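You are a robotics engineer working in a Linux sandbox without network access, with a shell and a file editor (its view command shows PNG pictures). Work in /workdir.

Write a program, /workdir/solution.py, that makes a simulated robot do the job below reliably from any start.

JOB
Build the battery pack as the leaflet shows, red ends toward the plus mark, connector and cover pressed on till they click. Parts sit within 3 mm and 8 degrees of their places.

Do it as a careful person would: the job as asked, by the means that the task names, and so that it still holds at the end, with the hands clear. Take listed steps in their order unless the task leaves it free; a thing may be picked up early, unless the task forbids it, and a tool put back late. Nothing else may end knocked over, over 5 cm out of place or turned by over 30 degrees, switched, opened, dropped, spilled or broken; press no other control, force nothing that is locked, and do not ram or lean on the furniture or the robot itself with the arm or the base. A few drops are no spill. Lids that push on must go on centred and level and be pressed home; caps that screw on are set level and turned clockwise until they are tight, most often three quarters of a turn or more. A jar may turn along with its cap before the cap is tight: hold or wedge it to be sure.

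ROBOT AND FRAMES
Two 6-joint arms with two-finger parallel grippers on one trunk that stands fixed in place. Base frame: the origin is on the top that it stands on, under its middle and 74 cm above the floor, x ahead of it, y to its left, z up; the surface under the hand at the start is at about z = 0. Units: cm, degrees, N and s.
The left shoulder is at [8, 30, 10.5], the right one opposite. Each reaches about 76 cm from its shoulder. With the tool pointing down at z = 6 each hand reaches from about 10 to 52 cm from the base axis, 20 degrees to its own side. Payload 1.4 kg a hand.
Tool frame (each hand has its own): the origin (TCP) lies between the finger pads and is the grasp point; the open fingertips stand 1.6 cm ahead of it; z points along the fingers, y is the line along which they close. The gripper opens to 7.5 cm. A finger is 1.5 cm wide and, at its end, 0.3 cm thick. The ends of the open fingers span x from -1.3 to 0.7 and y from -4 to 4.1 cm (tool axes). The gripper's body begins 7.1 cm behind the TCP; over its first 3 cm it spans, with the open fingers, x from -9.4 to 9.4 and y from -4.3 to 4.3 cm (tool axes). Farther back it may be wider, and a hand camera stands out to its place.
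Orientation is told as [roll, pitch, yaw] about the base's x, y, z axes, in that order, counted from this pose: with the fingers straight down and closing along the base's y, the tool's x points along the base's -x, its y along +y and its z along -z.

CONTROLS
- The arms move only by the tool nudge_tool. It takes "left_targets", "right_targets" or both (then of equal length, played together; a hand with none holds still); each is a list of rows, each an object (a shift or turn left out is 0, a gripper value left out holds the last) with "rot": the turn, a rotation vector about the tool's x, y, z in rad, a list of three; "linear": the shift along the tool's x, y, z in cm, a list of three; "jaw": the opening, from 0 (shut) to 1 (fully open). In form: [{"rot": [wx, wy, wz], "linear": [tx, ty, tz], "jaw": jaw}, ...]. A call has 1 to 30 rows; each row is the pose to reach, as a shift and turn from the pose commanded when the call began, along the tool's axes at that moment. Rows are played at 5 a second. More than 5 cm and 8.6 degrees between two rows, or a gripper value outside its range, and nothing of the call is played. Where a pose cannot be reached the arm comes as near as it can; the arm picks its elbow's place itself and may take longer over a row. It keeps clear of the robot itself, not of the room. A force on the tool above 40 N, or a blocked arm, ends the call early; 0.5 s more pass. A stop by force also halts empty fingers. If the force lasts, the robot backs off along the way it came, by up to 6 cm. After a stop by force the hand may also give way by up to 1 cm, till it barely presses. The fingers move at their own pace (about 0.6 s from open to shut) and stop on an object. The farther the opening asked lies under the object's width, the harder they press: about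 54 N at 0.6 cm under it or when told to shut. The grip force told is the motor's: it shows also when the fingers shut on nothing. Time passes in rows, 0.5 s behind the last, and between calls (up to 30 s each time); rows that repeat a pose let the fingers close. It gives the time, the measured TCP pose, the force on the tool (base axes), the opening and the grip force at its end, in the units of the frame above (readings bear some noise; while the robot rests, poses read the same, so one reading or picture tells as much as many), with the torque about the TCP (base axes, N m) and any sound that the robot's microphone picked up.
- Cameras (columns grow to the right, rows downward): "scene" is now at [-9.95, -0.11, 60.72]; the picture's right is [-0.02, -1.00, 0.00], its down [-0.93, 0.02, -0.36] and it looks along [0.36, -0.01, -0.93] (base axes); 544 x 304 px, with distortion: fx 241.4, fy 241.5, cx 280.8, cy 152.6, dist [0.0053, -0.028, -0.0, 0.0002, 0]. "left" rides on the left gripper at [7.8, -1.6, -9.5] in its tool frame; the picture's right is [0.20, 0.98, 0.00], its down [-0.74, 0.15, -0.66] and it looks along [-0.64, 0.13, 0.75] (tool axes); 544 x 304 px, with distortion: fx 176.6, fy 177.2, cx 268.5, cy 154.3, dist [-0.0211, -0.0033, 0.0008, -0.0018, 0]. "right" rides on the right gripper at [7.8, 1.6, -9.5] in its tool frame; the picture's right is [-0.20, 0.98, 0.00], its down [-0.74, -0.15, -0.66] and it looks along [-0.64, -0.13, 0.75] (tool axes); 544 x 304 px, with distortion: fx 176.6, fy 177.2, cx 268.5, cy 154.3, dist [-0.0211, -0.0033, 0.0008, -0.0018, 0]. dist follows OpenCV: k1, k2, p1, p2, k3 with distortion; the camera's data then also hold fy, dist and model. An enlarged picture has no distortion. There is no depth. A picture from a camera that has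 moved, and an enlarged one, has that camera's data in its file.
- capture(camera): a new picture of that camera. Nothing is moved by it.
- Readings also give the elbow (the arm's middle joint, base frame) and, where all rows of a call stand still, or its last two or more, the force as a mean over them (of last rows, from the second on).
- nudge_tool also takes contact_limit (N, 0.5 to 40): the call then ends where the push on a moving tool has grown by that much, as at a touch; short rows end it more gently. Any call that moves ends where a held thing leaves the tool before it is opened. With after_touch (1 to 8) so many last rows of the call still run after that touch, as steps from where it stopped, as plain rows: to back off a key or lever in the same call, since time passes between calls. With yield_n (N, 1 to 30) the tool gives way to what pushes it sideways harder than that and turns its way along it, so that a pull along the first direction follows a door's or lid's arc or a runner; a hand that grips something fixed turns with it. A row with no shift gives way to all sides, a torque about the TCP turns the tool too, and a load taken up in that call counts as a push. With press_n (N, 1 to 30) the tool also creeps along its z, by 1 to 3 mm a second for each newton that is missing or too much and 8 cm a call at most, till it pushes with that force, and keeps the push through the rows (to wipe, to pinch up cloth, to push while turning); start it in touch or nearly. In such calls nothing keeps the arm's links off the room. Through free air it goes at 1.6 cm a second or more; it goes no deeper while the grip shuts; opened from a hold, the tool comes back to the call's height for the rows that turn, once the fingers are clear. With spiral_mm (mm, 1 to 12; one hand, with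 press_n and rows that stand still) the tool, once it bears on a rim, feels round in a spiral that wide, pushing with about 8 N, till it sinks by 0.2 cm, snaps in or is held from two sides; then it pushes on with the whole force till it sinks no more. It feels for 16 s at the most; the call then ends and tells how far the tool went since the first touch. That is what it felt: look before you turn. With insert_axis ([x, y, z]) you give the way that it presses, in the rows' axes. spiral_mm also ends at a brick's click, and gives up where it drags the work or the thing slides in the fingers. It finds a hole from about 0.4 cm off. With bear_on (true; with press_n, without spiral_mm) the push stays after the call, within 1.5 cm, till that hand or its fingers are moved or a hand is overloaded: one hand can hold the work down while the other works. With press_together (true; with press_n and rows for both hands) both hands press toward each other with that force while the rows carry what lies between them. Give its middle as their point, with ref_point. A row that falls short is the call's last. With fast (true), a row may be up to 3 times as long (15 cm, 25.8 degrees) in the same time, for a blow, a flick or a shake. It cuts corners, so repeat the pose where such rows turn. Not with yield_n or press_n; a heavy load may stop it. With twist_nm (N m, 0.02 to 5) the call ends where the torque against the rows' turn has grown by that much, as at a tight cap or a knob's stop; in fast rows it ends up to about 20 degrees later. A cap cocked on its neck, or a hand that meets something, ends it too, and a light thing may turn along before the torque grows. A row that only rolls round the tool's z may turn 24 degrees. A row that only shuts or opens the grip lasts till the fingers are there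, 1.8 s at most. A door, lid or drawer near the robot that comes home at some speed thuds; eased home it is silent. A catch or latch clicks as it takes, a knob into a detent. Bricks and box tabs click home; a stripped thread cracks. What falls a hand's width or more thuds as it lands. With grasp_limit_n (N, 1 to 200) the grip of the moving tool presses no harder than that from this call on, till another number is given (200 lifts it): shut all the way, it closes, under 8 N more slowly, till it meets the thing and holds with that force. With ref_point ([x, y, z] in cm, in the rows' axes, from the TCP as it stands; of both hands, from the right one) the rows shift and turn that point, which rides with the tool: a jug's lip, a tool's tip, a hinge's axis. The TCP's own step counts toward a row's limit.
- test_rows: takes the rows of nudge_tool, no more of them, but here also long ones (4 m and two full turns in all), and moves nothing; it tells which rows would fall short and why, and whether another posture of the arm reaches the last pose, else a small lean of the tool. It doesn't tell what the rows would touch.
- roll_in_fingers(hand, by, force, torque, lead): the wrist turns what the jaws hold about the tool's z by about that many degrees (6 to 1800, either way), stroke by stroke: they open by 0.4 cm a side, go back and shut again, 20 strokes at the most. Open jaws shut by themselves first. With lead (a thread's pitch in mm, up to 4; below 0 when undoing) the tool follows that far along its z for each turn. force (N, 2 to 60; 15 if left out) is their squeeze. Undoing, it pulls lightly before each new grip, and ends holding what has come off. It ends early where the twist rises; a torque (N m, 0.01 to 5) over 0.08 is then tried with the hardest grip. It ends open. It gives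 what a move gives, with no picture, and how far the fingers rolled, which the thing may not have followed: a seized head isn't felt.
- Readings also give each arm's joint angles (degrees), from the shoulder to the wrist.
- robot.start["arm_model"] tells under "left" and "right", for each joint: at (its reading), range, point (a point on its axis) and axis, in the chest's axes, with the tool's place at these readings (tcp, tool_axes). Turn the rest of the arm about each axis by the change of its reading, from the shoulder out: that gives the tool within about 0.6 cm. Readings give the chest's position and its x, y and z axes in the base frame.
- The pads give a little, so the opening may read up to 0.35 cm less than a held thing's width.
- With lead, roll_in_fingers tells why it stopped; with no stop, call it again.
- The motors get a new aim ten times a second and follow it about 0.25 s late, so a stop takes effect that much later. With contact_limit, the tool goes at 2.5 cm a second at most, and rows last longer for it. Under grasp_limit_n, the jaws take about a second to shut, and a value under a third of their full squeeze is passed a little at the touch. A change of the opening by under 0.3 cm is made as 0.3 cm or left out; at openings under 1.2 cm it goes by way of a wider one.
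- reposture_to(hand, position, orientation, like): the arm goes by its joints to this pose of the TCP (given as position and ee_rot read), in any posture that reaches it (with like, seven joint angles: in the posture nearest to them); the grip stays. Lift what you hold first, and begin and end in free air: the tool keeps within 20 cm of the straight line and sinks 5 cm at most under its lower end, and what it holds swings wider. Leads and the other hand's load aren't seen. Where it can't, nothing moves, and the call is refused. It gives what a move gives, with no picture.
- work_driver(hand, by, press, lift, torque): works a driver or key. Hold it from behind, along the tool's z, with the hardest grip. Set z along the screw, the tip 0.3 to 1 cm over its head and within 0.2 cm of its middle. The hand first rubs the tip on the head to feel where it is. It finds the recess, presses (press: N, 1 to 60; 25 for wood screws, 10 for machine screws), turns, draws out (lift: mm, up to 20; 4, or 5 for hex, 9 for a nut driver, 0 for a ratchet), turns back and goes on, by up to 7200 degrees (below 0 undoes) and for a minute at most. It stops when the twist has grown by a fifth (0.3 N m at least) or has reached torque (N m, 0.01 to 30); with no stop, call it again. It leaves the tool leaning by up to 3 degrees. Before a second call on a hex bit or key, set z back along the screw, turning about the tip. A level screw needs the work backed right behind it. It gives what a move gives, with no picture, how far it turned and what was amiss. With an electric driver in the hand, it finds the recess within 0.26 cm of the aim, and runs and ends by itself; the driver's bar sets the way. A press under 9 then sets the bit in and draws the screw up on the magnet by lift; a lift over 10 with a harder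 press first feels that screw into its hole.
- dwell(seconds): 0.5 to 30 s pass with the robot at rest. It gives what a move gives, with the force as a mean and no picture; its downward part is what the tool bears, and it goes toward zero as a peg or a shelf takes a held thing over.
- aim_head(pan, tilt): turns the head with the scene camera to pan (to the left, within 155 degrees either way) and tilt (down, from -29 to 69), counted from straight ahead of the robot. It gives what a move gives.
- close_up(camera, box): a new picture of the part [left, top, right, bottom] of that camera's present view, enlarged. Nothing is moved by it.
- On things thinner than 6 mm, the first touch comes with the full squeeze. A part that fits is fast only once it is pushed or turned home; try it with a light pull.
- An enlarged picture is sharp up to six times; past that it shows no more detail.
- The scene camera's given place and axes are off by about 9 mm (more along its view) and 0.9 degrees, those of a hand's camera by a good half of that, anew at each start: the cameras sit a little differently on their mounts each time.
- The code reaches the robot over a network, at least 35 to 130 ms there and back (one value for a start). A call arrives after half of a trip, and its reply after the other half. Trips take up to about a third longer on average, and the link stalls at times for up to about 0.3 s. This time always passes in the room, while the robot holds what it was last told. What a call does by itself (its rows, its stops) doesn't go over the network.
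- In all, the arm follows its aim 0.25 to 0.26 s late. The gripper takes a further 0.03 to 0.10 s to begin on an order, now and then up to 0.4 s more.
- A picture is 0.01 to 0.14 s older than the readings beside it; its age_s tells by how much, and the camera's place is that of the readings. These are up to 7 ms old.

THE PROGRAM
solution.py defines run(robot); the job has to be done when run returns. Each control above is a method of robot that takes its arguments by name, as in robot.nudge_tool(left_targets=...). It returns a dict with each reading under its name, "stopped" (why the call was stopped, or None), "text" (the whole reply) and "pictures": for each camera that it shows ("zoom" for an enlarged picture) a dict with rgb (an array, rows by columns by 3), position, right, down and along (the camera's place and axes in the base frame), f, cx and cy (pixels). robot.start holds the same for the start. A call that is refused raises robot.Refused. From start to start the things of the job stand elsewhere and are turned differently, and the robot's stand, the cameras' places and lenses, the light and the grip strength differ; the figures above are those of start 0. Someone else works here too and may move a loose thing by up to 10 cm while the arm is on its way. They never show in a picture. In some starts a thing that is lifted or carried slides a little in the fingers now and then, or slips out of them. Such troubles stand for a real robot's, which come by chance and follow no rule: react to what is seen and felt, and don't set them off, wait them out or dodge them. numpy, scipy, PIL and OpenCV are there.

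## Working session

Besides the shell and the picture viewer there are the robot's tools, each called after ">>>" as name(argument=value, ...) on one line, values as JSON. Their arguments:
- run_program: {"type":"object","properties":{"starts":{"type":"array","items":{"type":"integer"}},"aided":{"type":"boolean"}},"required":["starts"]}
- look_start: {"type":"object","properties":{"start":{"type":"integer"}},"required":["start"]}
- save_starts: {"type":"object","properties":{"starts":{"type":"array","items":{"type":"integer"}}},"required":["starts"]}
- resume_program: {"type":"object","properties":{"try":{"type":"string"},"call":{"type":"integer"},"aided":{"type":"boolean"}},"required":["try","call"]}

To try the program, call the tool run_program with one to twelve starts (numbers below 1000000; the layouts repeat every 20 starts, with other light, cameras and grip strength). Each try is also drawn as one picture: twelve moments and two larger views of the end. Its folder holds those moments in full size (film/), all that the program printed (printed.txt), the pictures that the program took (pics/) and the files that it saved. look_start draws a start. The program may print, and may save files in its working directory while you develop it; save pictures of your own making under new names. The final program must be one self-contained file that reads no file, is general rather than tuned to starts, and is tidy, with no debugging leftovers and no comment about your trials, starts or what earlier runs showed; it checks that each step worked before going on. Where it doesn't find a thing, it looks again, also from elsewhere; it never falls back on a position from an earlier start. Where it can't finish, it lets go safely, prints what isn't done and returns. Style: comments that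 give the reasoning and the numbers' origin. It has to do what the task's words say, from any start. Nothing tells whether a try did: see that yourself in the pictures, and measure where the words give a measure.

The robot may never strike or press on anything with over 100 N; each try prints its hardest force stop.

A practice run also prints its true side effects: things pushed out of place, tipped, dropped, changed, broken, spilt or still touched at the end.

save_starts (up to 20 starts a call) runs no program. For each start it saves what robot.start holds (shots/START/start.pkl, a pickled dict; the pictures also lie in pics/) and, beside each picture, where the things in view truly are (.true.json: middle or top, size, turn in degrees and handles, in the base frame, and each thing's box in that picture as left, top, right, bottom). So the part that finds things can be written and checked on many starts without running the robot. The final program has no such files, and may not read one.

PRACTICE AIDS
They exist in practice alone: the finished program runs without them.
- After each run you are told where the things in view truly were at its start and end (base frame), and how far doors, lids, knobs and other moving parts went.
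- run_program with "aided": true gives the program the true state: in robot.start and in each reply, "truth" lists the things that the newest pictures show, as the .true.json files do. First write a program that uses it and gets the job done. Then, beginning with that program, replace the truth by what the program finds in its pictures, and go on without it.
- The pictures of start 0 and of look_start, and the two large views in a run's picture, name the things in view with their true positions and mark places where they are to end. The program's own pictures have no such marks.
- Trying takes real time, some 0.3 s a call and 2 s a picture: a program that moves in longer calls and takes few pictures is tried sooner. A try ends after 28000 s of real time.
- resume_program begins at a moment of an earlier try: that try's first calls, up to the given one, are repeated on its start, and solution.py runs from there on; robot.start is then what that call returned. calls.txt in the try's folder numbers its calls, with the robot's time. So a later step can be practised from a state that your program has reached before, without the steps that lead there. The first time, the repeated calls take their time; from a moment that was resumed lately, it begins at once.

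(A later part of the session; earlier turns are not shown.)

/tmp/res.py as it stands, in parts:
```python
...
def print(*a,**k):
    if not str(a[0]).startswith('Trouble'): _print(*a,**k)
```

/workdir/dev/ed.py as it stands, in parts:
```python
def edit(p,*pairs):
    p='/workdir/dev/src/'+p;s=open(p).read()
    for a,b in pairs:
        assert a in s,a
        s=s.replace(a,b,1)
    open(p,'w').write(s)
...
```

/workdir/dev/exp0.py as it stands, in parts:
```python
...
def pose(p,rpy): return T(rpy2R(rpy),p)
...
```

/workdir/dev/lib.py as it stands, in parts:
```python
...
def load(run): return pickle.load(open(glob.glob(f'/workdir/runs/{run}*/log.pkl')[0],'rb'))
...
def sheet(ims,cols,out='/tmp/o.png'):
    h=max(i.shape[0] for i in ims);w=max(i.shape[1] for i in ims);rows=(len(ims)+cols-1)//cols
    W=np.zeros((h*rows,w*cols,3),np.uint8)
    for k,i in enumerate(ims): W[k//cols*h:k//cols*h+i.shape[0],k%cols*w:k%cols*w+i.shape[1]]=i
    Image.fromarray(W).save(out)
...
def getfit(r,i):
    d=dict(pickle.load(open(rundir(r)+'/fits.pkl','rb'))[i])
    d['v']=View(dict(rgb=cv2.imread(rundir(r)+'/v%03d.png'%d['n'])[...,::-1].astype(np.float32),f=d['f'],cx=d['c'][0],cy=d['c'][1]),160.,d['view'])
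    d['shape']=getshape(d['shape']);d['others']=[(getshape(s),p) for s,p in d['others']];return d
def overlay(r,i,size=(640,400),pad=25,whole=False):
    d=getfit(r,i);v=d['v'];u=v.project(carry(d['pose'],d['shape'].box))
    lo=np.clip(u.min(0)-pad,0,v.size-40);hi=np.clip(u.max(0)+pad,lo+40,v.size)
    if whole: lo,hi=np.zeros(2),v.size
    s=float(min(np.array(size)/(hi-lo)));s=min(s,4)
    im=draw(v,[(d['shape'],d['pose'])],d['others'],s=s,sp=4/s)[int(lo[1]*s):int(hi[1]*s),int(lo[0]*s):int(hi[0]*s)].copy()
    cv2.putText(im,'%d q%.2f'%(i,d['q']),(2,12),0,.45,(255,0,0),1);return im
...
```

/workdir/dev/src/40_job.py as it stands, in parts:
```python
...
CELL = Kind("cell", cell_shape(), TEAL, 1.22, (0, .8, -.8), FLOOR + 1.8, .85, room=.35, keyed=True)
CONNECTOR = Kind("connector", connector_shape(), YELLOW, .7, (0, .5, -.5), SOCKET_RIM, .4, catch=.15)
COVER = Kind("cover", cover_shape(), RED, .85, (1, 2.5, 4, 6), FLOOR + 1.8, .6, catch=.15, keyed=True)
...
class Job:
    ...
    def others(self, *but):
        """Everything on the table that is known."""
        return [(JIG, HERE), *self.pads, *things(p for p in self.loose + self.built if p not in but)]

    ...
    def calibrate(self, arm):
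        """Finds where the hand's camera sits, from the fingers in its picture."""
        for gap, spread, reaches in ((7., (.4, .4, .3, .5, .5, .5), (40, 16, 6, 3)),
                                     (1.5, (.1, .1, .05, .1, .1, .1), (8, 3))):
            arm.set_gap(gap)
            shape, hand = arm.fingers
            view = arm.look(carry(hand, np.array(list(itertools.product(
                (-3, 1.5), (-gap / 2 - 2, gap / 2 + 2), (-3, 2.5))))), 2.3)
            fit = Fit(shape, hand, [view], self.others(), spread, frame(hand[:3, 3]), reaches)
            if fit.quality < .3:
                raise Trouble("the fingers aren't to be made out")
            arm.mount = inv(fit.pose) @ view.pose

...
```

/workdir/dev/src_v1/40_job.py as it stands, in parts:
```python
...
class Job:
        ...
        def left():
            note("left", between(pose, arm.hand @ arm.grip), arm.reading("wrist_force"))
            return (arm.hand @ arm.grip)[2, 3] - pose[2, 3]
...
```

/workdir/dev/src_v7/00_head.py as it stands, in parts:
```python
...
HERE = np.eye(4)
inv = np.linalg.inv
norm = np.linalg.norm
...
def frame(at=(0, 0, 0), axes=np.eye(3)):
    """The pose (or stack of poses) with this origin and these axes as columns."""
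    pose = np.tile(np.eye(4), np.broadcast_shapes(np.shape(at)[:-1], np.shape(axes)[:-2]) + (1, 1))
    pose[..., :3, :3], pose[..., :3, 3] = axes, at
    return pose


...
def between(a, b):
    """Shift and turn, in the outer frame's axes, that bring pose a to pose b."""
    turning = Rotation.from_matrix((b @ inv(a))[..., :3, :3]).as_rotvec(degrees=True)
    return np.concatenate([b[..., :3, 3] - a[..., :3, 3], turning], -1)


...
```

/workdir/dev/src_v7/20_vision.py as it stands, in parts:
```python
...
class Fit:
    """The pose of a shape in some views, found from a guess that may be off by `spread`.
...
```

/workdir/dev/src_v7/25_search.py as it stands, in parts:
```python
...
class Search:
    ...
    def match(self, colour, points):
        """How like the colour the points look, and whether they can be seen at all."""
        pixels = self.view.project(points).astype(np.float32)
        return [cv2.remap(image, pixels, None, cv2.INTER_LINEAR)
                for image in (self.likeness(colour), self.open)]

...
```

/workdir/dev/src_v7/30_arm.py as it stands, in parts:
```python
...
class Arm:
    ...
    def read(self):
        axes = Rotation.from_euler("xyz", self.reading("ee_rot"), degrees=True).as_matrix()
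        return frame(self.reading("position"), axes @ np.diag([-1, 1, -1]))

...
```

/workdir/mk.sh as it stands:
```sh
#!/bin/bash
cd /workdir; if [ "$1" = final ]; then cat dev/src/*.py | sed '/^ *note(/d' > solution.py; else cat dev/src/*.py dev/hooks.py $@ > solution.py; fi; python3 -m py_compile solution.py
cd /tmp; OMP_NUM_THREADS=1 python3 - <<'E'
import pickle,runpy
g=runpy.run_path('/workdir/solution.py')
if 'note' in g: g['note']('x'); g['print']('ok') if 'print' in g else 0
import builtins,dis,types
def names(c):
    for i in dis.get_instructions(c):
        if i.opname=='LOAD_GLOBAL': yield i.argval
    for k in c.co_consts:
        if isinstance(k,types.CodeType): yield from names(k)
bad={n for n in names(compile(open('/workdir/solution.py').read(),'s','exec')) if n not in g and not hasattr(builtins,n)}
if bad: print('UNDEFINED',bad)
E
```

```bash
cd /workdir; cat > dev/leftroc.py <<'E'
import re,glob,pickle,numpy as np,collections,sys,os
S=collections.defaultdict(list)
NM={'board':'protection board','connector':'battery connector','cover':'battery cover','cell':'battery cell'}
Z={'connector':2.0,'cover':2.8}
for d in sorted(glob.glob('/workdir/runs/0[3-9][0-9]_*')):
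    n=int(d.split('/')[3][:3])
    if n<int(sys.argv[1]) or n in(54,55): continue
    try: c=pickle.load(open(d+'/calls.pkl','rb'))
    except Exception: continue
    kind=None
    for l in open(d+'/notes.txt'):
        m=re.match(r'\[\d+\] place \w+ (.*?) t=',l)
        if m: kind=m.group(1)
        m=re.match(r'\[(\d+)\] left \[(.*?)\] (\S+) (\S+)',l)
        if m:
            i=int(m.group(1))-1; v=np.array(m.group(2).split(),float); r=c[i][2]
            if not r.get('truth') or not r.get('est'): continue
            nm=NM.get(kind) or kind.split()[0]+' contact plate'
            _,hand,grip=r['est'][0]; p=(hand@grip)[:3,3]-r['base']
            T=[t for t in r['truth'] if t['name']==nm]
            if not T: continue
            t=min(T,key=lambda t:np.linalg.norm(np.array(t['centre'])-p))
            S['plate' if 'plate' in kind else kind].append((d.split('/')[3],i+1,v,round(t['centre'][2]-Z.get(kind,2.1),1),t['tilt']))
pickle.dump(S,open('/tmp/left.pkl','wb'))
for k,v in S.items():
    print(k,len(v))
    for z in sorted(set(x[3] for x in v)):
        a=np.array([x[2] for x in v if x[3]==z]); print('   true',z,len(a),'left z',np.percentile(a[:,2],[0,5,50,95,100]).round(2),'|x|',np.percentile(abs(a[:,0]),[50,95,100]).round(2),'|y|',np.percentile(abs(a[:,1]),[50,95,100]).round(2))
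E
python3 dev/leftroc.py 40
```

```text
board 174
   true 0.0 26 left z [-0.03 -0.01  0.04  0.08  0.1 ] |x| [0.03 0.09 0.09] |y| [0.04 0.16 0.22]
   true 0.1 87 left z [-0.04 -0.02  0.1   0.17  0.24] |x| [0.04 0.11 0.12] |y| [0.06 0.18 0.26]
   true 0.2 11 left z [0.01 0.04 0.15 0.27 0.36] |x| [0.03 0.06 0.06] |y| [0.06 0.15 0.19]
   true 0.3 5 left z [0.02 0.04 0.14 0.2  0.21] |x| [0.02 0.05 0.05] |y| [0.04 0.08 0.09]
   true 0.4 3 left z [0.1  0.11 0.18 0.42 0.45] |x| [0.07 0.1  0.1 ] |y| [0.05 0.1  0.1 ]
   true 0.5 1 left z [0.26 0.26 0.26 0.26 0.26] |x| [0.02 0.02 0.02] |y| [0.04 0.04 0.04]
   true 0.6 1 left z [0.64 0.64 0.64 0.64 0.64] |x| [0.02 0.02 0.02] |y| [0.01 0.01 0.01]
   true 0.8 10 left z [0.61 0.68 0.82 0.9  0.92] |x| [0.06 0.11 0.11] |y| [0.12 0.25 0.28]
   true 0.9 17 left z [0.45 0.76 0.9  0.99 1.  ] |x| [0.09 0.2  0.2 ] |y| [0.2  0.37 0.38]
   true 1.0 12 left z [0.89 0.9  0.97 1.1  1.11] |x| [0.16 0.29 0.42] |y| [0.16 0.31 0.34]
   true 1.1 1 left z [0.96 0.96 0.96 0.96 0.96] |x| [0.22 0.22 0.22] |y| [0.01 0.01 0.01]
plate 612
   true -0.7 1 left z [-0.26 -0.26 -0.26 -0.26 -0.26] |x| [0.1 0.1 0.1] |y| [0.06 0.06 0.06]
   true 0.0 339 left z [-0.21 -0.07  0.02  0.1   0.18] |x| [0.06 0.15 0.22] |y| [0.08 0.17 0.71]
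   true 0.1 161 left z [-0.22 -0.05  0.04  0.19  0.24] |x| [0.04 0.13 0.26] |y| [0.04 0.14 0.22]
   true 0.2 4 left z [0.07 0.07 0.08 0.2  0.22] |x| [0.04 0.06 0.06] |y| [0.06 0.11 0.12]
   true 0.3 1 left z [0.23 0.23 0.23 0.23 0.23] |x| [0.12 0.12 0.12] |y| [0.12 0.12 0.12]
   true 0.6 2 left z [-0.06 -0.02  0.31  0.65  0.69] |x| [0.16 0.3  0.31] |y| [0.08 0.09 0.09]
   true 0.7 16 left z [0.   0.52 0.76 0.79 0.8 ] |x| [0.25 0.38 0.39] |y| [0.06 0.12 0.12]
   true 0.8 30 left z [0.63 0.66 0.74 0.84 0.85] |x| [0.12 0.25 0.27] |y| [0.04 0.14 0.17]
   true 0.9 42 left z [0.26 0.73 0.88 1.02 1.09] |x| [0.26 0.41 0.53] |y| [0.08 0.43 0.54]
   true 1.0 16 left z [0.77 0.78 0.93 1.09 1.14] |x| [0.28 0.46 0.5 ] |y| [0.16 0.45 0.49]
cell 761
   true 0.0 71 left z [0.15 0.2  0.37 0.56 0.73] |x| [0.04 0.13 0.3 ] |y| [0.06 0.14 0.19]
   true 0.1 1 left z [-0.15 -0.15 -0.15 -0.15 -0.15] |x| [0.1 0.1 0.1] |y| [0.04 0.04 0.04]
   true 0.2 19 left z [0.12 0.13 0.23 0.33 0.43] |x| [0.02 0.11 0.18] |y| [0.05 0.17 0.25]
   true 0.3 146 left z [0.07 0.16 0.27 0.33 0.42] |x| [0.04 0.12 0.23] |y| [0.06 0.15 0.21]
   true 0.4 219 left z [0.17 0.24 0.34 0.41 0.46] |x| [0.05 0.14 0.21] |y| [0.05 0.15 0.24]
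   true 0.5 179 left z [0.23 0.29 0.41 0.52 0.61] |x| [0.05 0.15 0.27] |y| [0.05 0.13 0.21]
   true 0.6 77 left z [0.37 0.43 0.51 0.58 0.6 ] |x| [0.05 0.16 0.33] |y| [0.04 0.12 0.15]
   true 0.7 32 left z [0.45 0.49 0.57 0.62 0.69] |x| [0.08 0.15 0.17] |y| [0.04 0.1  0.13]
   true 0.8 8 left z [0.37 0.45 0.66 0.71 0.72] |x| [0.08 0.15 0.16] |y| [0.06 0.12 0.13]
   true 0.9 3 left z [0.12 0.16 0.54 0.62 0.63] |x| [0.08 0.1  0.1 ] |y| [0.06 0.14 0.15]
   true 1.0 1 left z [0.27 0.27 0.27 0.27 0.27] |x| [0.01 0.01 0.01] |y| [0.03 0.03 0.03]
   true 1.6 1 left z [1.82 1.82 1.82 1.82 1.82] |x| [0.13 0.13 0.13] |y| [0.22 0.22 0.22]
   true 1.7 1 left z [1.72 1.72 1.72 1.72 1.72] |x| [0.2 0.2 0.2] |y| [0.31 0.31 0.31]
   true 1.8 2 left z [1.02 1.05 1.3  1.55 1.58] |x| [0.08 0.12 0.12] |y| [0.35 0.38 0.38]
   true 1.9 1 left z [1.74 1.74 1.74 1.74 1.74] |x| [0. 0. 0.] |y| [0.13 0.13 0.13]
connector 149
   true 0.1 107 left z [-0.02  0.06  0.14  0.22  0.38] |x| [0.05 0.13 0.19] |y| [0.06 0.15 0.21]
   true 0.2 15 left z [0.08 0.09 0.17 0.2  0.22] |x| [0.04 0.11 0.15] |y| [0.04 0.1  0.11]
   true 0.4 1 left z [0.52 0.52 0.52 0.52 0.52] |x| [0.06 0.06 0.06] |y| [0.03 0.03 0.03]
   true 0.5 26 left z [0.38 0.42 0.49 0.7  0.73] |x| [0.15 0.25 0.33] |y| [0.06 0.14 0.37]
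cover 127
   true 0.0 1 left z [0.05 0.05 0.05 0.05 0.05] |x| [0.1 0.1 0.1] |y| [0.13 0.13 0.13]
   true 0.1 85 left z [-0.02  0.09  0.2   0.29  0.43] |x| [0.05 0.11 0.14] |y| [0.05 0.15 0.19]
   true 0.2 34 left z [0.05 0.16 0.26 0.38 0.51] |x| [0.03 0.1  0.11] |y| [0.08 0.17 0.18]
   true 0.3 1 left z [0.39 0.39 0.39 0.39 0.39] |x| [0.05 0.05 0.05] |y| [0.11 0.11 0.11]
   true 0.4 4 left z [0.44 0.46 0.58 0.63 0.63] |x| [0.08 0.15 0.15] |y| [0.08 0.09 0.09]
   true 0.5 1 left z [0.15 0.15 0.15 0.15 0.15] |x| [0.16 0.16 0.16] |y| [0.17 0.17 0.17]
   true 0.9 1 left z [0.97 0.97 0.97 0.97 0.97] |x| [0.04 0.04 0.04] |y| [0.01 0.01 0.01]
```

```bash
cd /workdir; python3 - <<'E'
import pickle,numpy as np
np.set_printoptions(precision=2,suppress=True)
S=pickle.load(open('/tmp/left.pkl','rb'))
for x in sorted(S['connector'],key=lambda x:x[2][2]):
    if .22<x[2][2]<.47: print(x)
print('plates/board odd')
for k in('plate','board'):
  for x in S[k]:
    if (x[3]>=.4)!=(x[2][2]>.35): print(k,x)
print('x of wall hits',np.sort([x[2][0] for x in S['connector'] if x[3]>=.4]))
print('y of wall hits',np.sort([x[2][1] for x in S['connector'] if x[3]>=.4]))
E
```

```text
('053_start4059', 397, array([-0.13,  0.03,  0.23,  0.72, -0.25,  0.19]), 0.1, 1)
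('058_start6019', 401, array([-0.1 , -0.03,  0.27,  0.77, -0.58,  0.26]), 0.1, 2)
('042_start68', 415, array([-0.18,  0.03,  0.29,  0.16, -0.25,  0.33]), 0.1, 1)
('049_start95', 462, array([-0.17,  0.05,  0.3 ,  0.59, -0.5 ,  0.09]), 0.1, 1)
('048_start88', 416, array([-0.19,  0.12,  0.31,  0.74, -0.21,  0.13]), 0.1, 2)
('058_start6000', 621, array([-0.19,  0.04,  0.38,  0.98, -0.09,  0.05]), 0.5, 1)
('058_start6008', 383, array([-0.12,  0.1 ,  0.38,  0.53,  0.06,  0.18]), 0.1, 1)
('042_start64', 458, array([-0.21,  0.06,  0.41,  0.5 , -0.85,  0.02]), 0.5, 1)
('042_start64', 448, array([-0.14,  0.02,  0.43,  0.48, -0.51,  0.09]), 0.5, 0)
('041_start66', 482, array([ 0.19,  0.08,  0.45,  0.65, -0.65,  0.2 ]), 0.5, 1)
('041_start72', 568, array([ 0.33, -0.06,  0.46, -0.49, -1.06,  0.22]), 0.5, 1)
('042_start64', 438, array([-0.23, -0.01,  0.46,  0.23, -0.35,  0.05]), 0.5, 0)
plates/board odd
plate ('041_start66', 140, array([ 0.16, -0.05,  0.  ,  0.18, -0.27,  0.07]), 0.7, 1)
plate ('042_start58', 142, array([-0.19,  0.08,  0.26, -0.17,  0.1 ,  0.22]), 0.9, 0)
plate ('045_start73', 258, array([ 0.02, -0.07, -0.06,  0.09, -0.43,  0.23]), 0.6, 180)
board ('041_start66', 107, array([ 0.01, -0.06,  0.36,  1.  , -0.96,  0.31]), 0.2, 2)
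board ('050_start1016', 86, array([-0.  , -0.03,  0.18,  0.45, -0.35,  0.11]), 0.4, 3)
board ('051_start1016', 77, array([-0.07, -0.05,  0.1 ,  0.45, -0.39,  0.15]), 0.4, 3)
board ('058_start6016', 80, array([-0.02, -0.04,  0.26,  0.57, -0.34,  0.14]), 0.5, 3)
x of wall hits [-0.24 -0.23 -0.22 -0.21 -0.2  -0.2  -0.2  -0.19 -0.15 -0.14 -0.13 -0.13
 -0.07  0.    0.01  0.01  0.02  0.03  0.06  0.06  0.08  0.08  0.1   0.19
  0.22  0.25  0.33]
y of wall hits [-0.37 -0.13 -0.12 -0.1  -0.1  -0.09 -0.06 -0.06 -0.05 -0.04 -0.01 -0.01
  0.01  0.01  0.02  0.03  0.04  0.04  0.05  0.05  0.05  0.06  0.06  0.08
  0.1   0.12  0.14]
```

```bash
cd /workdir; grep -n "calibrate\|touch\|meet_jig" runs/058_start6006/notes.txt | cut -c1-200; grep -h "calibrate" runs/05[0-8]_*/notes.txt runs/04[89]_*/notes.txt | python3 -c "
import sys,re,numpy as np
np.set_printoptions(precision=2,suppress=True)
A=[]
for l in sys.stdin:
    m=re.search(r'q(\S+) n(\d+) \[(.*?)\]',l); A.append([float(m.group(1)),*map(float,m.group(3).split())])
A=np.array(A)
for B in (A[0::2],A[1::2]): print(len(B));print(np.percentile(B,[0,1,5,50,95,99,100],axis=0))
"; cat dev/lib.py | head -60
```

```text
10:[15] meet_jig left t=85
12:[18]    fit64 calibrate fingers q0.60 n188 [ 0.05  0.07 -0.66  0.17  0.23 -0.78  0.  ]
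14:[20]    fit65 calibrate fingers q0.60 n184 [-0.04  0.08  0.13 -0.17 -0.2   0.35  0.  ]
15:[23]    fit66 meet_jig jig q0.51 n1128 [ 0.15  0.19 -0.47 -0.73  2.37  1.39  0.01]
21:[33]    touch 0.18
22:[35] meet_jig right t=125
24:[39]    fit77 calibrate fingers q0.41 n153 [-0.17 -1.38  1.49  2.37  0.    0.88 -0.06]
26:[41]    fit78 calibrate fingers q0.26 n204 [-0.02 -0.11 -0.03  0.08  0.19 -0.38 -0.01]
36:[55] meet_jig right t=165
38:[61]    fit148 calibrate fingers q0.51 n455 [-0.03 -0.68 -0.2  -1.88  0.23  0.13  0.07]
40:[64]    fit149 calibrate fingers q0.34 n418 [-0.08 -0.11 -0.05 -0.07 -0.09 -0.25  0.  ]
41:[67]    fit150 meet_jig jig q0.57 n1134 [-0.79 -0.39  1.02  2.78 -1.4   2.61  0.  ]
47:[78]    touch 0.35
257
[[ 0.41 -1.17 -1.49 -1.42 -1.97 -0.91 -1.87 -0.06]
 [ 0.52 -0.91 -1.42 -1.05 -1.06 -0.59 -1.66 -0.01]
 [ 0.63 -0.5  -0.99 -0.71 -0.8  -0.39 -1.27  0.  ]
 [ 0.79  0.04  0.03  0.03 -0.04  0.18 -0.05  0.01]
 [ 0.92  0.53  0.97  0.8   0.62  0.71  0.98  0.03]
 [ 0.95  0.71  1.16  1.32  0.87  1.05  1.22  0.04]
 [ 0.96  0.9   1.42  1.63  2.37  1.72  1.57  0.07]]
257
[[ 0.26 -0.13 -0.18 -0.16 -0.28 -0.63 -0.56 -0.07]
 [ 0.39 -0.11 -0.13 -0.12 -0.26 -0.46 -0.53 -0.05]
 [ 0.41 -0.08 -0.06 -0.08 -0.17 -0.35 -0.47 -0.04]
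 [ 0.59 -0.03  0.03  0.02 -0.02 -0.21 -0.04  0.  ]
 [ 0.82  0.01  0.18  0.15  0.18  0.01  0.44  0.01]
 [ 0.89  0.07  0.22  0.2   0.34  0.14  0.49  0.01]
 [ 0.95  0.21  0.31  0.25  0.41  0.19  0.57  0.02]]
import glob,os,sys,pickle,time,json
for _f in sorted(glob.glob('/workdir/dev/src/*.py')): exec(compile(open(_f).read(),_f,'exec'))
from PIL import Image
np.set_printoptions(precision=3,suppress=True,linewidth=170)
def load(run): return pickle.load(open(glob.glob(f'/workdir/runs/{run}*/log.pkl')[0],'rb'))
def bytag(log,tag,name='close_up'): return [list(e[2]['pictures'].values())[0] for e in log if e[0]==name and e[1]['tag']==tag]
def draw(view,items,others=(),s=2,g=.65,sp=2.5):
    im=np.clip(view.image/max(1.,np.percentile(view.image,99.5)),0,1)**g
    im=cv2.resize((im*255).astype(np.uint8),None,fx=s,fy=s,interpolation=cv2.INTER_CUBIC)
    cols=[(255,255,0),(255,0,255),(0,255,0),(255,0,0)]
    for i,(sh,po) in enumerate(items):
        pts=outline(sh,po,view,[o for o in list(others)+list(items) if o[1] is not po],sp)[0]
        for u in np.round((view.project(pts)+.5)*s-.5).astype(int):
            if 0<=u[0]<im.shape[1] and 0<=u[1]<im.shape[0]: im[u[1],u[0]]=cols[i%4]
    return im
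def sheet(ims,cols,out='/tmp/o.png'):
    h=max(i.shape[0] for i in ims);w=max(i.shape[1] for i in ims);rows=(len(ims)+cols-1)//cols
    W=np.zeros((h*rows,w*cols,3),np.uint8)
    for k,i in enumerate(ims): W[k//cols*h:k//cols*h+i.shape[0],k%cols*w:k%cols*w+i.shape[1]]=i
    Image.fromarray(W).save(out)
def tool(r,h='right'): return frame(r[h+'_position'],Rotation.from_euler('xyz',r[h+'_ee_rot'],degrees=True).as_matrix()@np.diag([-1,1,-1]))
def state_before(log,pic):
    "last readings before a picture"
    last={}
    for e in log:
        last={**last,**e[2]}
        if any(p is pic for p in e[2].get('pictures',{}).values()): return last
def face(view,pose,o,a,b,ra,rb,s=60,grid=1.):
    A,B=np.meshgrid(np.arange(ra[0],ra[1],1/s),np.arange(rb[1],rb[0],-1/s))
    uv=view.project(carry(pose,np.array(o)+A[...,None]*a+B[...,None]*b))
    im=(np.clip(view.sample(uv,.3)/1.3,0,1)**.7*255).astype(np.uint8).copy()
    for g in np.arange(np.ceil(ra[0]/grid)*grid,ra[1],grid):
        u=int(round((g-ra[0])*s));im[::5,min(u,im.shape[1]-1)]=(255,0,255);cv2.putText(im,'%g'%round(g,2),(u+2,12),0,.4,(255,0,0),1)
    for g in np.arange(np.ceil(rb[0]/grid)*grid,rb[1],grid):
        u=int(round((rb[1]-g)*s));im[min(u,im.shape[0]-1),::5]=(255,0,255);cv2.putText(im,'%g'%round(g,2),(2,u-2),0,.4,(255,0,0),1)
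    return im
LAYOUT=CASE_AT={0:(28.6,0),1:(38.6,0),2:(38.6,5),3:(38.6,0),4:(38.6,0),5:(38.6,5),6:(38.6,5),7:(38.6,-10),8:(38.6,-10),9:(38.6,0),10:(33.6,-5),11:(33.6,0),12:(33.6,0),13:(38.6,5),14:(33.6,-5),15:(38.6,0),16:(38.6,0),17:(38.6,0),18:(38.6,10),19:(33.6,-5)}
def survey(i):
    log=pickle.load(open('/workdir/runs/%s_start%d/log.pkl'%('011' if i<10 else '012',i),'rb'))
    whole=bytag(log,'full')[0];v=View(stitched(bytag(log,'tile'),whole),table_colour(whole),camera_pose(whole))
    return v,log
def show(im,g=.8,top=1.35): return (np.clip(im/top,0,1)**g*255).astype(np.uint8)
_S={}
def sv(i):
    if not _S: _S.update(pickle.load(open('/workdir/dev/surveys.pkl','rb')))
    im,f,c,P,tr=_S[i];return View(dict(rgb=im.astype(np.float32),f=f,cx=c[0],cy=c[1]),1.,P),list({(t['name'],round(t['centre'][1])):t for t in tr}.values())
def note(*a): print(*a)
def rundir(r): return '/workdir/runs/'+r if os.path.isdir('/workdir/runs/'+r) else sorted(glob.glob('/workdir/runs/%s*'%r))[-1]
def getshape(s):
    if isinstance(s,str): return JIG if s=='jig' else [k.forms[-(s[:2]=='ly')] for k in (BOARD,CELL,CONNECTOR,COVER,*PLATES.values()) if s.endswith(k.name)][0].shape
    return Shape([Solid(c,col,radius=r,plain=True) for c,col,r in s])
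def getfit(r,i):
    d=dict(pickle.load(open(rundir(r)+'/fits.pkl','rb'))[i])
    d['v']=View(dict(rgb=cv2.imread(rundir(r)+'/v%03d.png'%d['n'])[...,::-1].astype(np.float32),f=d['f'],cx=d['c'][0],cy=d['c'][1]),160.,d['view'])
    d['shape']=getshape(d['shape']);d['others']=[(getshape(s),p) for s,p in d['others']];return d
def overlay(r,i,size=(640,400),pad=25,whole=False):
    d=getfit(r,i);v=d['v'];u=v.project(carry(d['pose'],d['shape'].box))
    lo=np.clip(u.min(0)-pad,0,v.size-40);hi=np.clip(u.max(0)+pad,lo+40,v.size)
    if whole: lo,hi=np.zeros(2),v.size
    s=float(min(np.array(size)/(hi-lo)));s=min(s,4)
```

```bash
cd /workdir; python3 - <<'E'
exec(open('dev/lib.py').read())
sheet([overlay('058_start6006',i,whole=True) for i in (77,78,148,149)],2)
E
```

```text
(no output)
```

View /tmp/o.png

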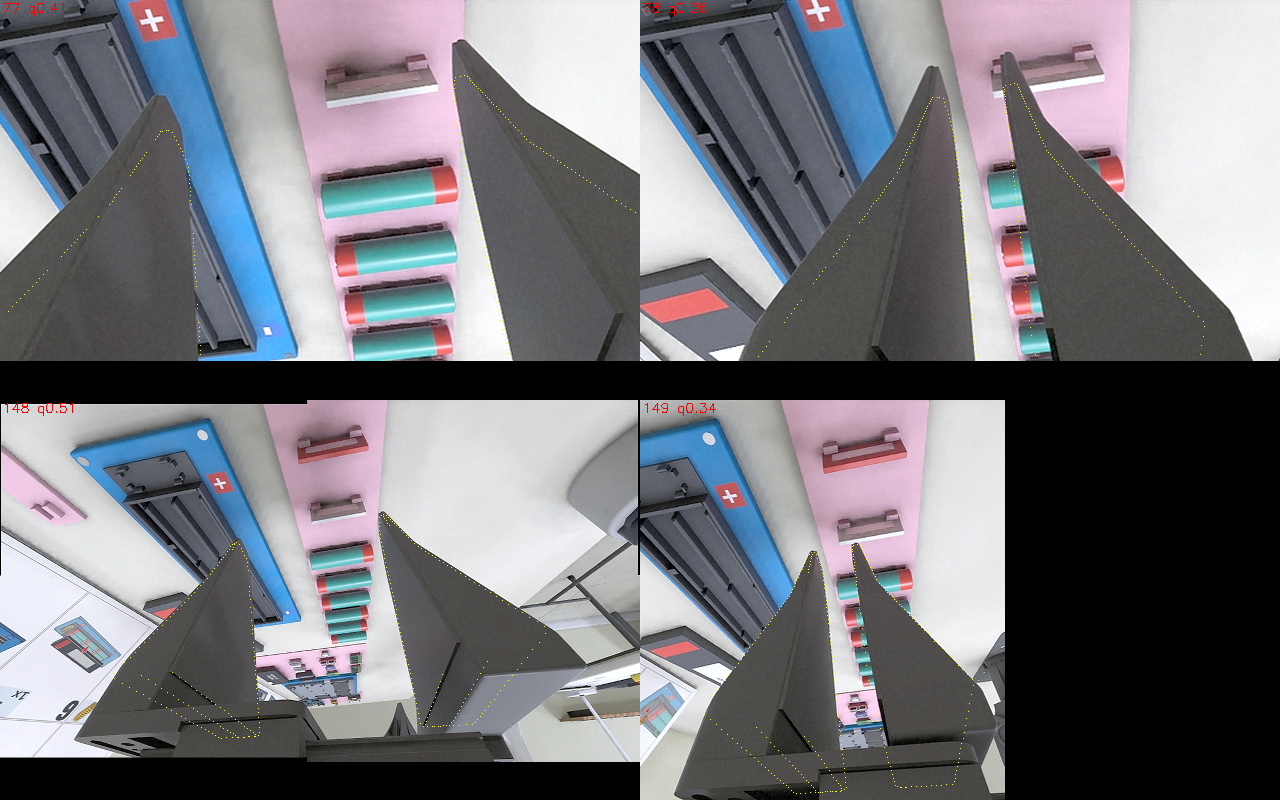

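```bash
cd /workdir; cat > /tmp/cal.py <<'E'
exec(open('/workdir/dev/lib.py').read())
import re
R=[]
for d in sorted(glob.glob('/workdir/runs/0[45][0-9]_*')):
    n=int(d.split('/')[3][:3])
    if n<44: continue
    try: L=[l for l in open(d+'/notes.txt') if 'calibrate' in l]
    except Exception: continue
    for l in L[0::2]:
        m=re.search(r'fit(\d+) .* q(\S+) n(\d+) \[(.*?)\]',l); s=np.array(m.group(4).split(),float)
        R.append((float(m.group(2)),np.abs(s[:3]/(.4,.4,.3)).max(),d.split('/')[3],int(m.group(1))))
print(len(R))
pick=sorted(R)[:14]+sorted(R,key=lambda r:-r[1])[:10]+R[::25]
for q,_,r,i in dict.fromkeys(pick):
    try: d=getfit(r,i)
    except Exception: continue
    g=d['guess'];out=[]
    a=Fit(d['shape'],g,[d['v']],d['others'],d['spread'],*d['a'])
    b=Fit(d['shape'],g,[d['v']],d['others'],(.5,.9,.7,.6,.5,.9),d['a'][0],(60,24,10,5,3))
    c=Fit(d['shape'],a.pose,[d['v']],d['others'],d['spread'],frame(a.pose[:3,3]),d['a'][1])
    f=lambda x:'q%.2f %s'%(x.quality,between(HERE,inv(g)@x.pose).round(2))
    print(r,i,f(a),'|',f(b),'|',f(c))
E
OMP_NUM_THREADS=1 python3 /tmp/cal.py | cut -c1-200
```

```text
275
058_start6006 77 q0.42 [ 1.37  0.18 -1.5   0.06 -2.41 -0.81] | q0.87 [ 2.05  0.21 -1.08 -0.18 -0.14 -0.47] | q0.87 [ 2.05  0.21 -1.09 -0.24 -0.23 -0.55]
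058_start6006 148 q0.51 [ 0.71  0.05  0.01 -0.04  1.98  0.2 ] | q0.53 [0.75 0.03 0.51 0.   3.11 0.44] | q0.51 [0.71 0.05 0.01 0.05 2.05 0.31]
051_start1020 55 q0.52 [-0.06  0.01  0.93  0.61 -0.23  1.52] | q0.51 [-0.08 -0.    1.07  0.49 -0.01  1.16] | q0.51 [-0.07  0.02  0.94  0.67 -0.26  1.63]
050_start1020 66 q0.53 [-0.07  0.01  0.96  0.59 -0.2   1.43] | q0.52 [-0.07  0.01  0.96  0.62 -0.21  1.52] | q0.52 [-0.07  0.01  0.95  0.65 -0.27  1.57]
057_start5112 48 q0.55 [-0.57  0.31  0.49  1.67 -0.81  1.43] | q0.59 [-0.38  0.36  0.06  1.11 -0.49  1.87] | q0.56 [-0.58  0.33  0.27  2.01 -1.86  2.32]
049_start100 58 q0.60 [ 0.11 -0.49 -0.28  0.4  -0.49  1.78] | q0.53 [ 0.1  -0.43 -0.11  1.08 -0.12  3.08] | q0.54 [ 0.1  -0.48 -0.31  0.62 -0.81  2.14]
056_start5015 72 q0.59 [ 0.08  0.25  0.13  1.7  -1.96  1.43] | q0.59 [ 0.08  0.26  0.1   1.87 -2.15  1.8 ] | q0.58 [ 0.07  0.27  0.08  2.06 -2.37  2.16]
052_start3004 70 q0.60 [ 0.11  0.08 -0.46 -0.97  1.63 -0.69] | q0.53 [-0.8  -0.14  0.41 -0.23  0.36 -0.16] | q0.57 [-0.29 -0.01  0.04 -0.5   1.48 -0.29]
058_start6006 64 q0.60 [ 0.08  0.06  0.56  0.31 -0.05  1.06] | q0.60 [0.07 0.05 0.66 0.25 0.17 0.83] | q0.60 [ 0.07  0.07  0.56  0.41 -0.08  1.22]
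058_start6000 53 q0.61 [-0.23  0.31  0.01  0.24  0.19  0.63] | q0.62 [-0.23  0.31  0.    0.25  0.17  0.67] | q0.62 [-0.23  0.31  0.    0.26  0.17  0.7 ]
053_start4020 48 q0.62 [ 0.73 -0.15 -0.1   0.57 -0.02  1.13] | q0.63 [ 0.72 -0.16 -0.    0.49  0.17  0.9 ] | q0.63 [ 0.75 -0.14 -0.17  0.69 -0.09  1.46]
057_start5113 69 q0.61 [ 0.62  0.73 -0.04  0.76 -0.18  1.39] | q0.61 [ 0.63  0.74 -0.1   0.93 -0.35  1.77] | q0.60 [ 0.62  0.75 -0.1   1.04 -0.48  1.96]
058_start6003 62 q0.63 [ 0.29  0.11 -0.16  0.41 -0.59  0.24] | q0.57 [-0.15 -0.06  0.41 -0.89  1.21 -0.68] | q0.63 [ 0.3   0.1  -0.16  0.39 -0.58  0.21]
053_start4012 67 q0.63 [ 0.11 -0.26  0.49  0.58  0.16 -0.35] | q0.63 [ 0.11 -0.26  0.47  0.56  0.13 -0.42] | q0.63 [ 0.11 -0.26  0.48  0.57  0.15 -0.37]
053_start4019 60 q0.75 [ 0.91 -0.31 -1.63 -0.01 -0.07  0.37] | q0.76 [ 0.91 -0.31 -1.63  0.01 -0.08  0.38] | q0.76 [ 0.91 -0.31 -1.63  0.01 -0.08  0.39]
050_start1000 69 q0.77 [-0.27 -0.14  1.43 -0.28  0.07 -0.49] | q0.76 [-0.27 -0.14  1.46 -0.31  0.09 -0.46] | q0.76 [-0.27 -0.14  1.44 -0.31  0.07 -0.5 ]
050_start1002 87 q0.92 [ 0.5   0.25 -1.33 -0.02  0.01 -0.67] | q0.92 [ 0.5   0.25 -1.33 -0.02  0.01 -0.68] | q0.92 [ 0.5   0.25 -1.33 -0.03 -0.   -0.7 ]
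053_start4018 83 q0.92 [ 0.16  0.14 -1.32  0.24 -0.8  -0.13] | q0.92 [ 0.16  0.14 -1.32  0.23 -0.82 -0.15] | q0.91 [ 0.16  0.14 -1.32  0.23 -0.82 -0.15]
054_start5002 59 q0.86 [ 1.49  0.76 -0.93 -0.49 -0.77 -0.88] | q0.86 [ 1.49  0.76 -0.94 -0.5  -0.78 -0.88] | q0.86 [ 1.49  0.76 -0.95 -0.52 -0.81 -0.92]
055_start5002 71 q0.86 [ 1.49  0.76 -0.93 -0.48 -0.77 -0.87] | q0.85 [ 1.49  0.76 -0.93 -0.48 -0.77 -0.86] | q0.85 [ 1.49  0.76 -0.94 -0.52 -0.79 -0.92]
052_start3009 84 q0.80 [ 1.46 -0.71 -1.1  -0.26 -0.6  -0.95] | q0.79 [ 1.47 -0.71 -1.12 -0.34 -0.7  -1.08] | q0.79 [ 1.47 -0.71 -1.13 -0.38 -0.74 -1.16]
052_start3013 84 q0.77 [-0.36 -0.01  1.09 -0.26 -0.46 -0.69] | q0.72 [-0.36 -0.02  1.08 -0.3  -0.5  -0.94] | q0.71 [-0.36 -0.03  1.06 -0.34 -0.55 -1.01]
058_start6001 86 q0.81 [-1.42 -0.05  0.75 -0.01 -0.47 -0.96] | q0.80 [-1.42 -0.05  0.75 -0.02 -0.47 -1.  ] | q0.81 [-1.42 -0.05  0.75 -0.03 -0.49 -1.02]
045_start69 70 q0.82 [-0.35 -0.05  0.34  0.47 -0.58  1.43] | q0.79 [-0.36 -0.06  0.44  0.36 -0.37  1.12] | q0.80 [-0.36 -0.06  0.44  0.38 -0.39  1.16]
048_start82 82 q0.78 [ 0.28 -0.26  0.14 -0.13 -0.71 -0.35] | q0.78 [ 0.28 -0.27  0.08 -0.22 -0.86 -0.57] | q0.79 [ 0.28 -0.26  0.15 -0.14 -0.71 -0.36]
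049_start92 60 q0.69 [ 0.11 -0.05  0.6   0.04 -0.19  0.99] | q0.69 [ 0.11 -0.05  0.6   0.07 -0.2   1.03] | q0.69 [ 0.11 -0.05  0.6   0.07 -0.2   1.04]
050_start1008 83 q0.85 [ 0.14  0.36 -0.05 -0.07 -0.57 -0.46] | q0.85 [ 0.14  0.36 -0.04 -0.06 -0.57 -0.45] | q0.84 [ 0.14  0.36 -0.04 -0.07 -0.57 -0.46]
051_start2002 70 q0.75 [ 1.17  0.31 -0.58  0.51 -0.38  0.38] | q0.74 [ 1.18  0.32 -0.65  0.64 -0.58  0.68] | q0.75 [ 1.18  0.32 -0.65  0.66 -0.6   0.71]
052_start3007 85 q0.86 [ 0.66  0.45 -0.41 -0.01 -0.55 -0.45] | q0.86 [ 0.66  0.45 -0.4   0.   -0.56 -0.44] | q0.86 [ 0.66  0.45 -0.41 -0.02 -0.57 -0.48]
054_start5006 70 q0.72 [ 1.19  0.41 -0.76 -0.23 -0.11 -0.62] | q0.72 [ 1.19  0.41 -0.77 -0.25 -0.12 -0.66] | q0.72 [ 1.19  0.41 -0.77 -0.26 -0.13 -0.68]
055_start5008 53 q0.84 [ 0.4   0.05 -0.67  0.19 -0.16  0.47] | q0.84 [ 0.4   0.05 -0.67  0.2  -0.16  0.49] | q0.85 [ 0.4   0.05 -0.67  0.21 -0.17  0.5 ]
056_start5019 81 q0.87 [-0.24 -0.05  0.47 -0.21 -0.14 -0.05] | q0.86 [-0.24 -0.05  0.47 -0.21 -0.14 -0.05] | q0.87 [-0.24 -0.05  0.46 -0.21 -0.14 -0.05]
```

```bash
cd /workdir; python3 - <<'E'
exec(open('/workdir/dev/ed.py').read())
edit('40_job.py',
('''SOCKET_RIM, .4, catch=.15)''','''SOCKET_RIM, .3, catch=.15)'''),
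('''            fit = Fit(shape, hand, [view], self.others(), spread, frame(hand[:3, 3]), reaches)
            if fit.quality < .3:
''','''            fit, far = (Fit(shape, hand, [view], self.others(), np.multiply(doubt, spread),
                            frame(hand[:3, 3]), reaches) for doubt in (1, 2))
            if far.quality > fit.quality + .2:      # the camera sits unusually far off
                fit = far
            if fit.quality < .3:
'''))
E
./mk.sh; python3 - <<'E'
exec(open('/workdir/dev/lib.py').read())
d=getfit('058_start6006',77)
for k in (1,2):
    a=Fit(d['shape'],d['guess'],[d['v']],d['others'],np.multiply(k,d['spread']),*d['a']);print(a.quality,a.step)
E
```

```text
0.4155844155844156 [-0.176 -1.37   1.499  2.411 -0.07   0.799 -0.06 ]
0.3375 [-0.194 -1.24   1.461 -1.97  -0.187  1.934 -0.025]
```

```bash
cd /workdir; python3 - <<'E'
exec(open('/workdir/dev/ed.py').read())
edit('40_job.py',
('''            fit, far = (Fit(shape, hand, [view], self.others(), np.multiply(doubt, spread),
                            frame(hand[:3, 3]), reaches) for doubt in (1, 2))
            if far.quality > fit.quality + .2:      # the camera sits unusually far off
                fit = far
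''','''            fit = Fit(shape, hand, [view], self.others(), spread, frame(hand[:3, 3]), reaches)
            # Where the camera sits unusually far off, one fit gets only part of the way.
            again = Fit(shape, fit.pose, [view], self.others(), spread, reaches=reaches)
            fit = again if again.quality > fit.quality + .2 else fit
'''))
E
./mk.sh; sed -i 's/L\[0::2\]/L[0::4]/' /tmp/cal.py
```

```text
(no output)
```

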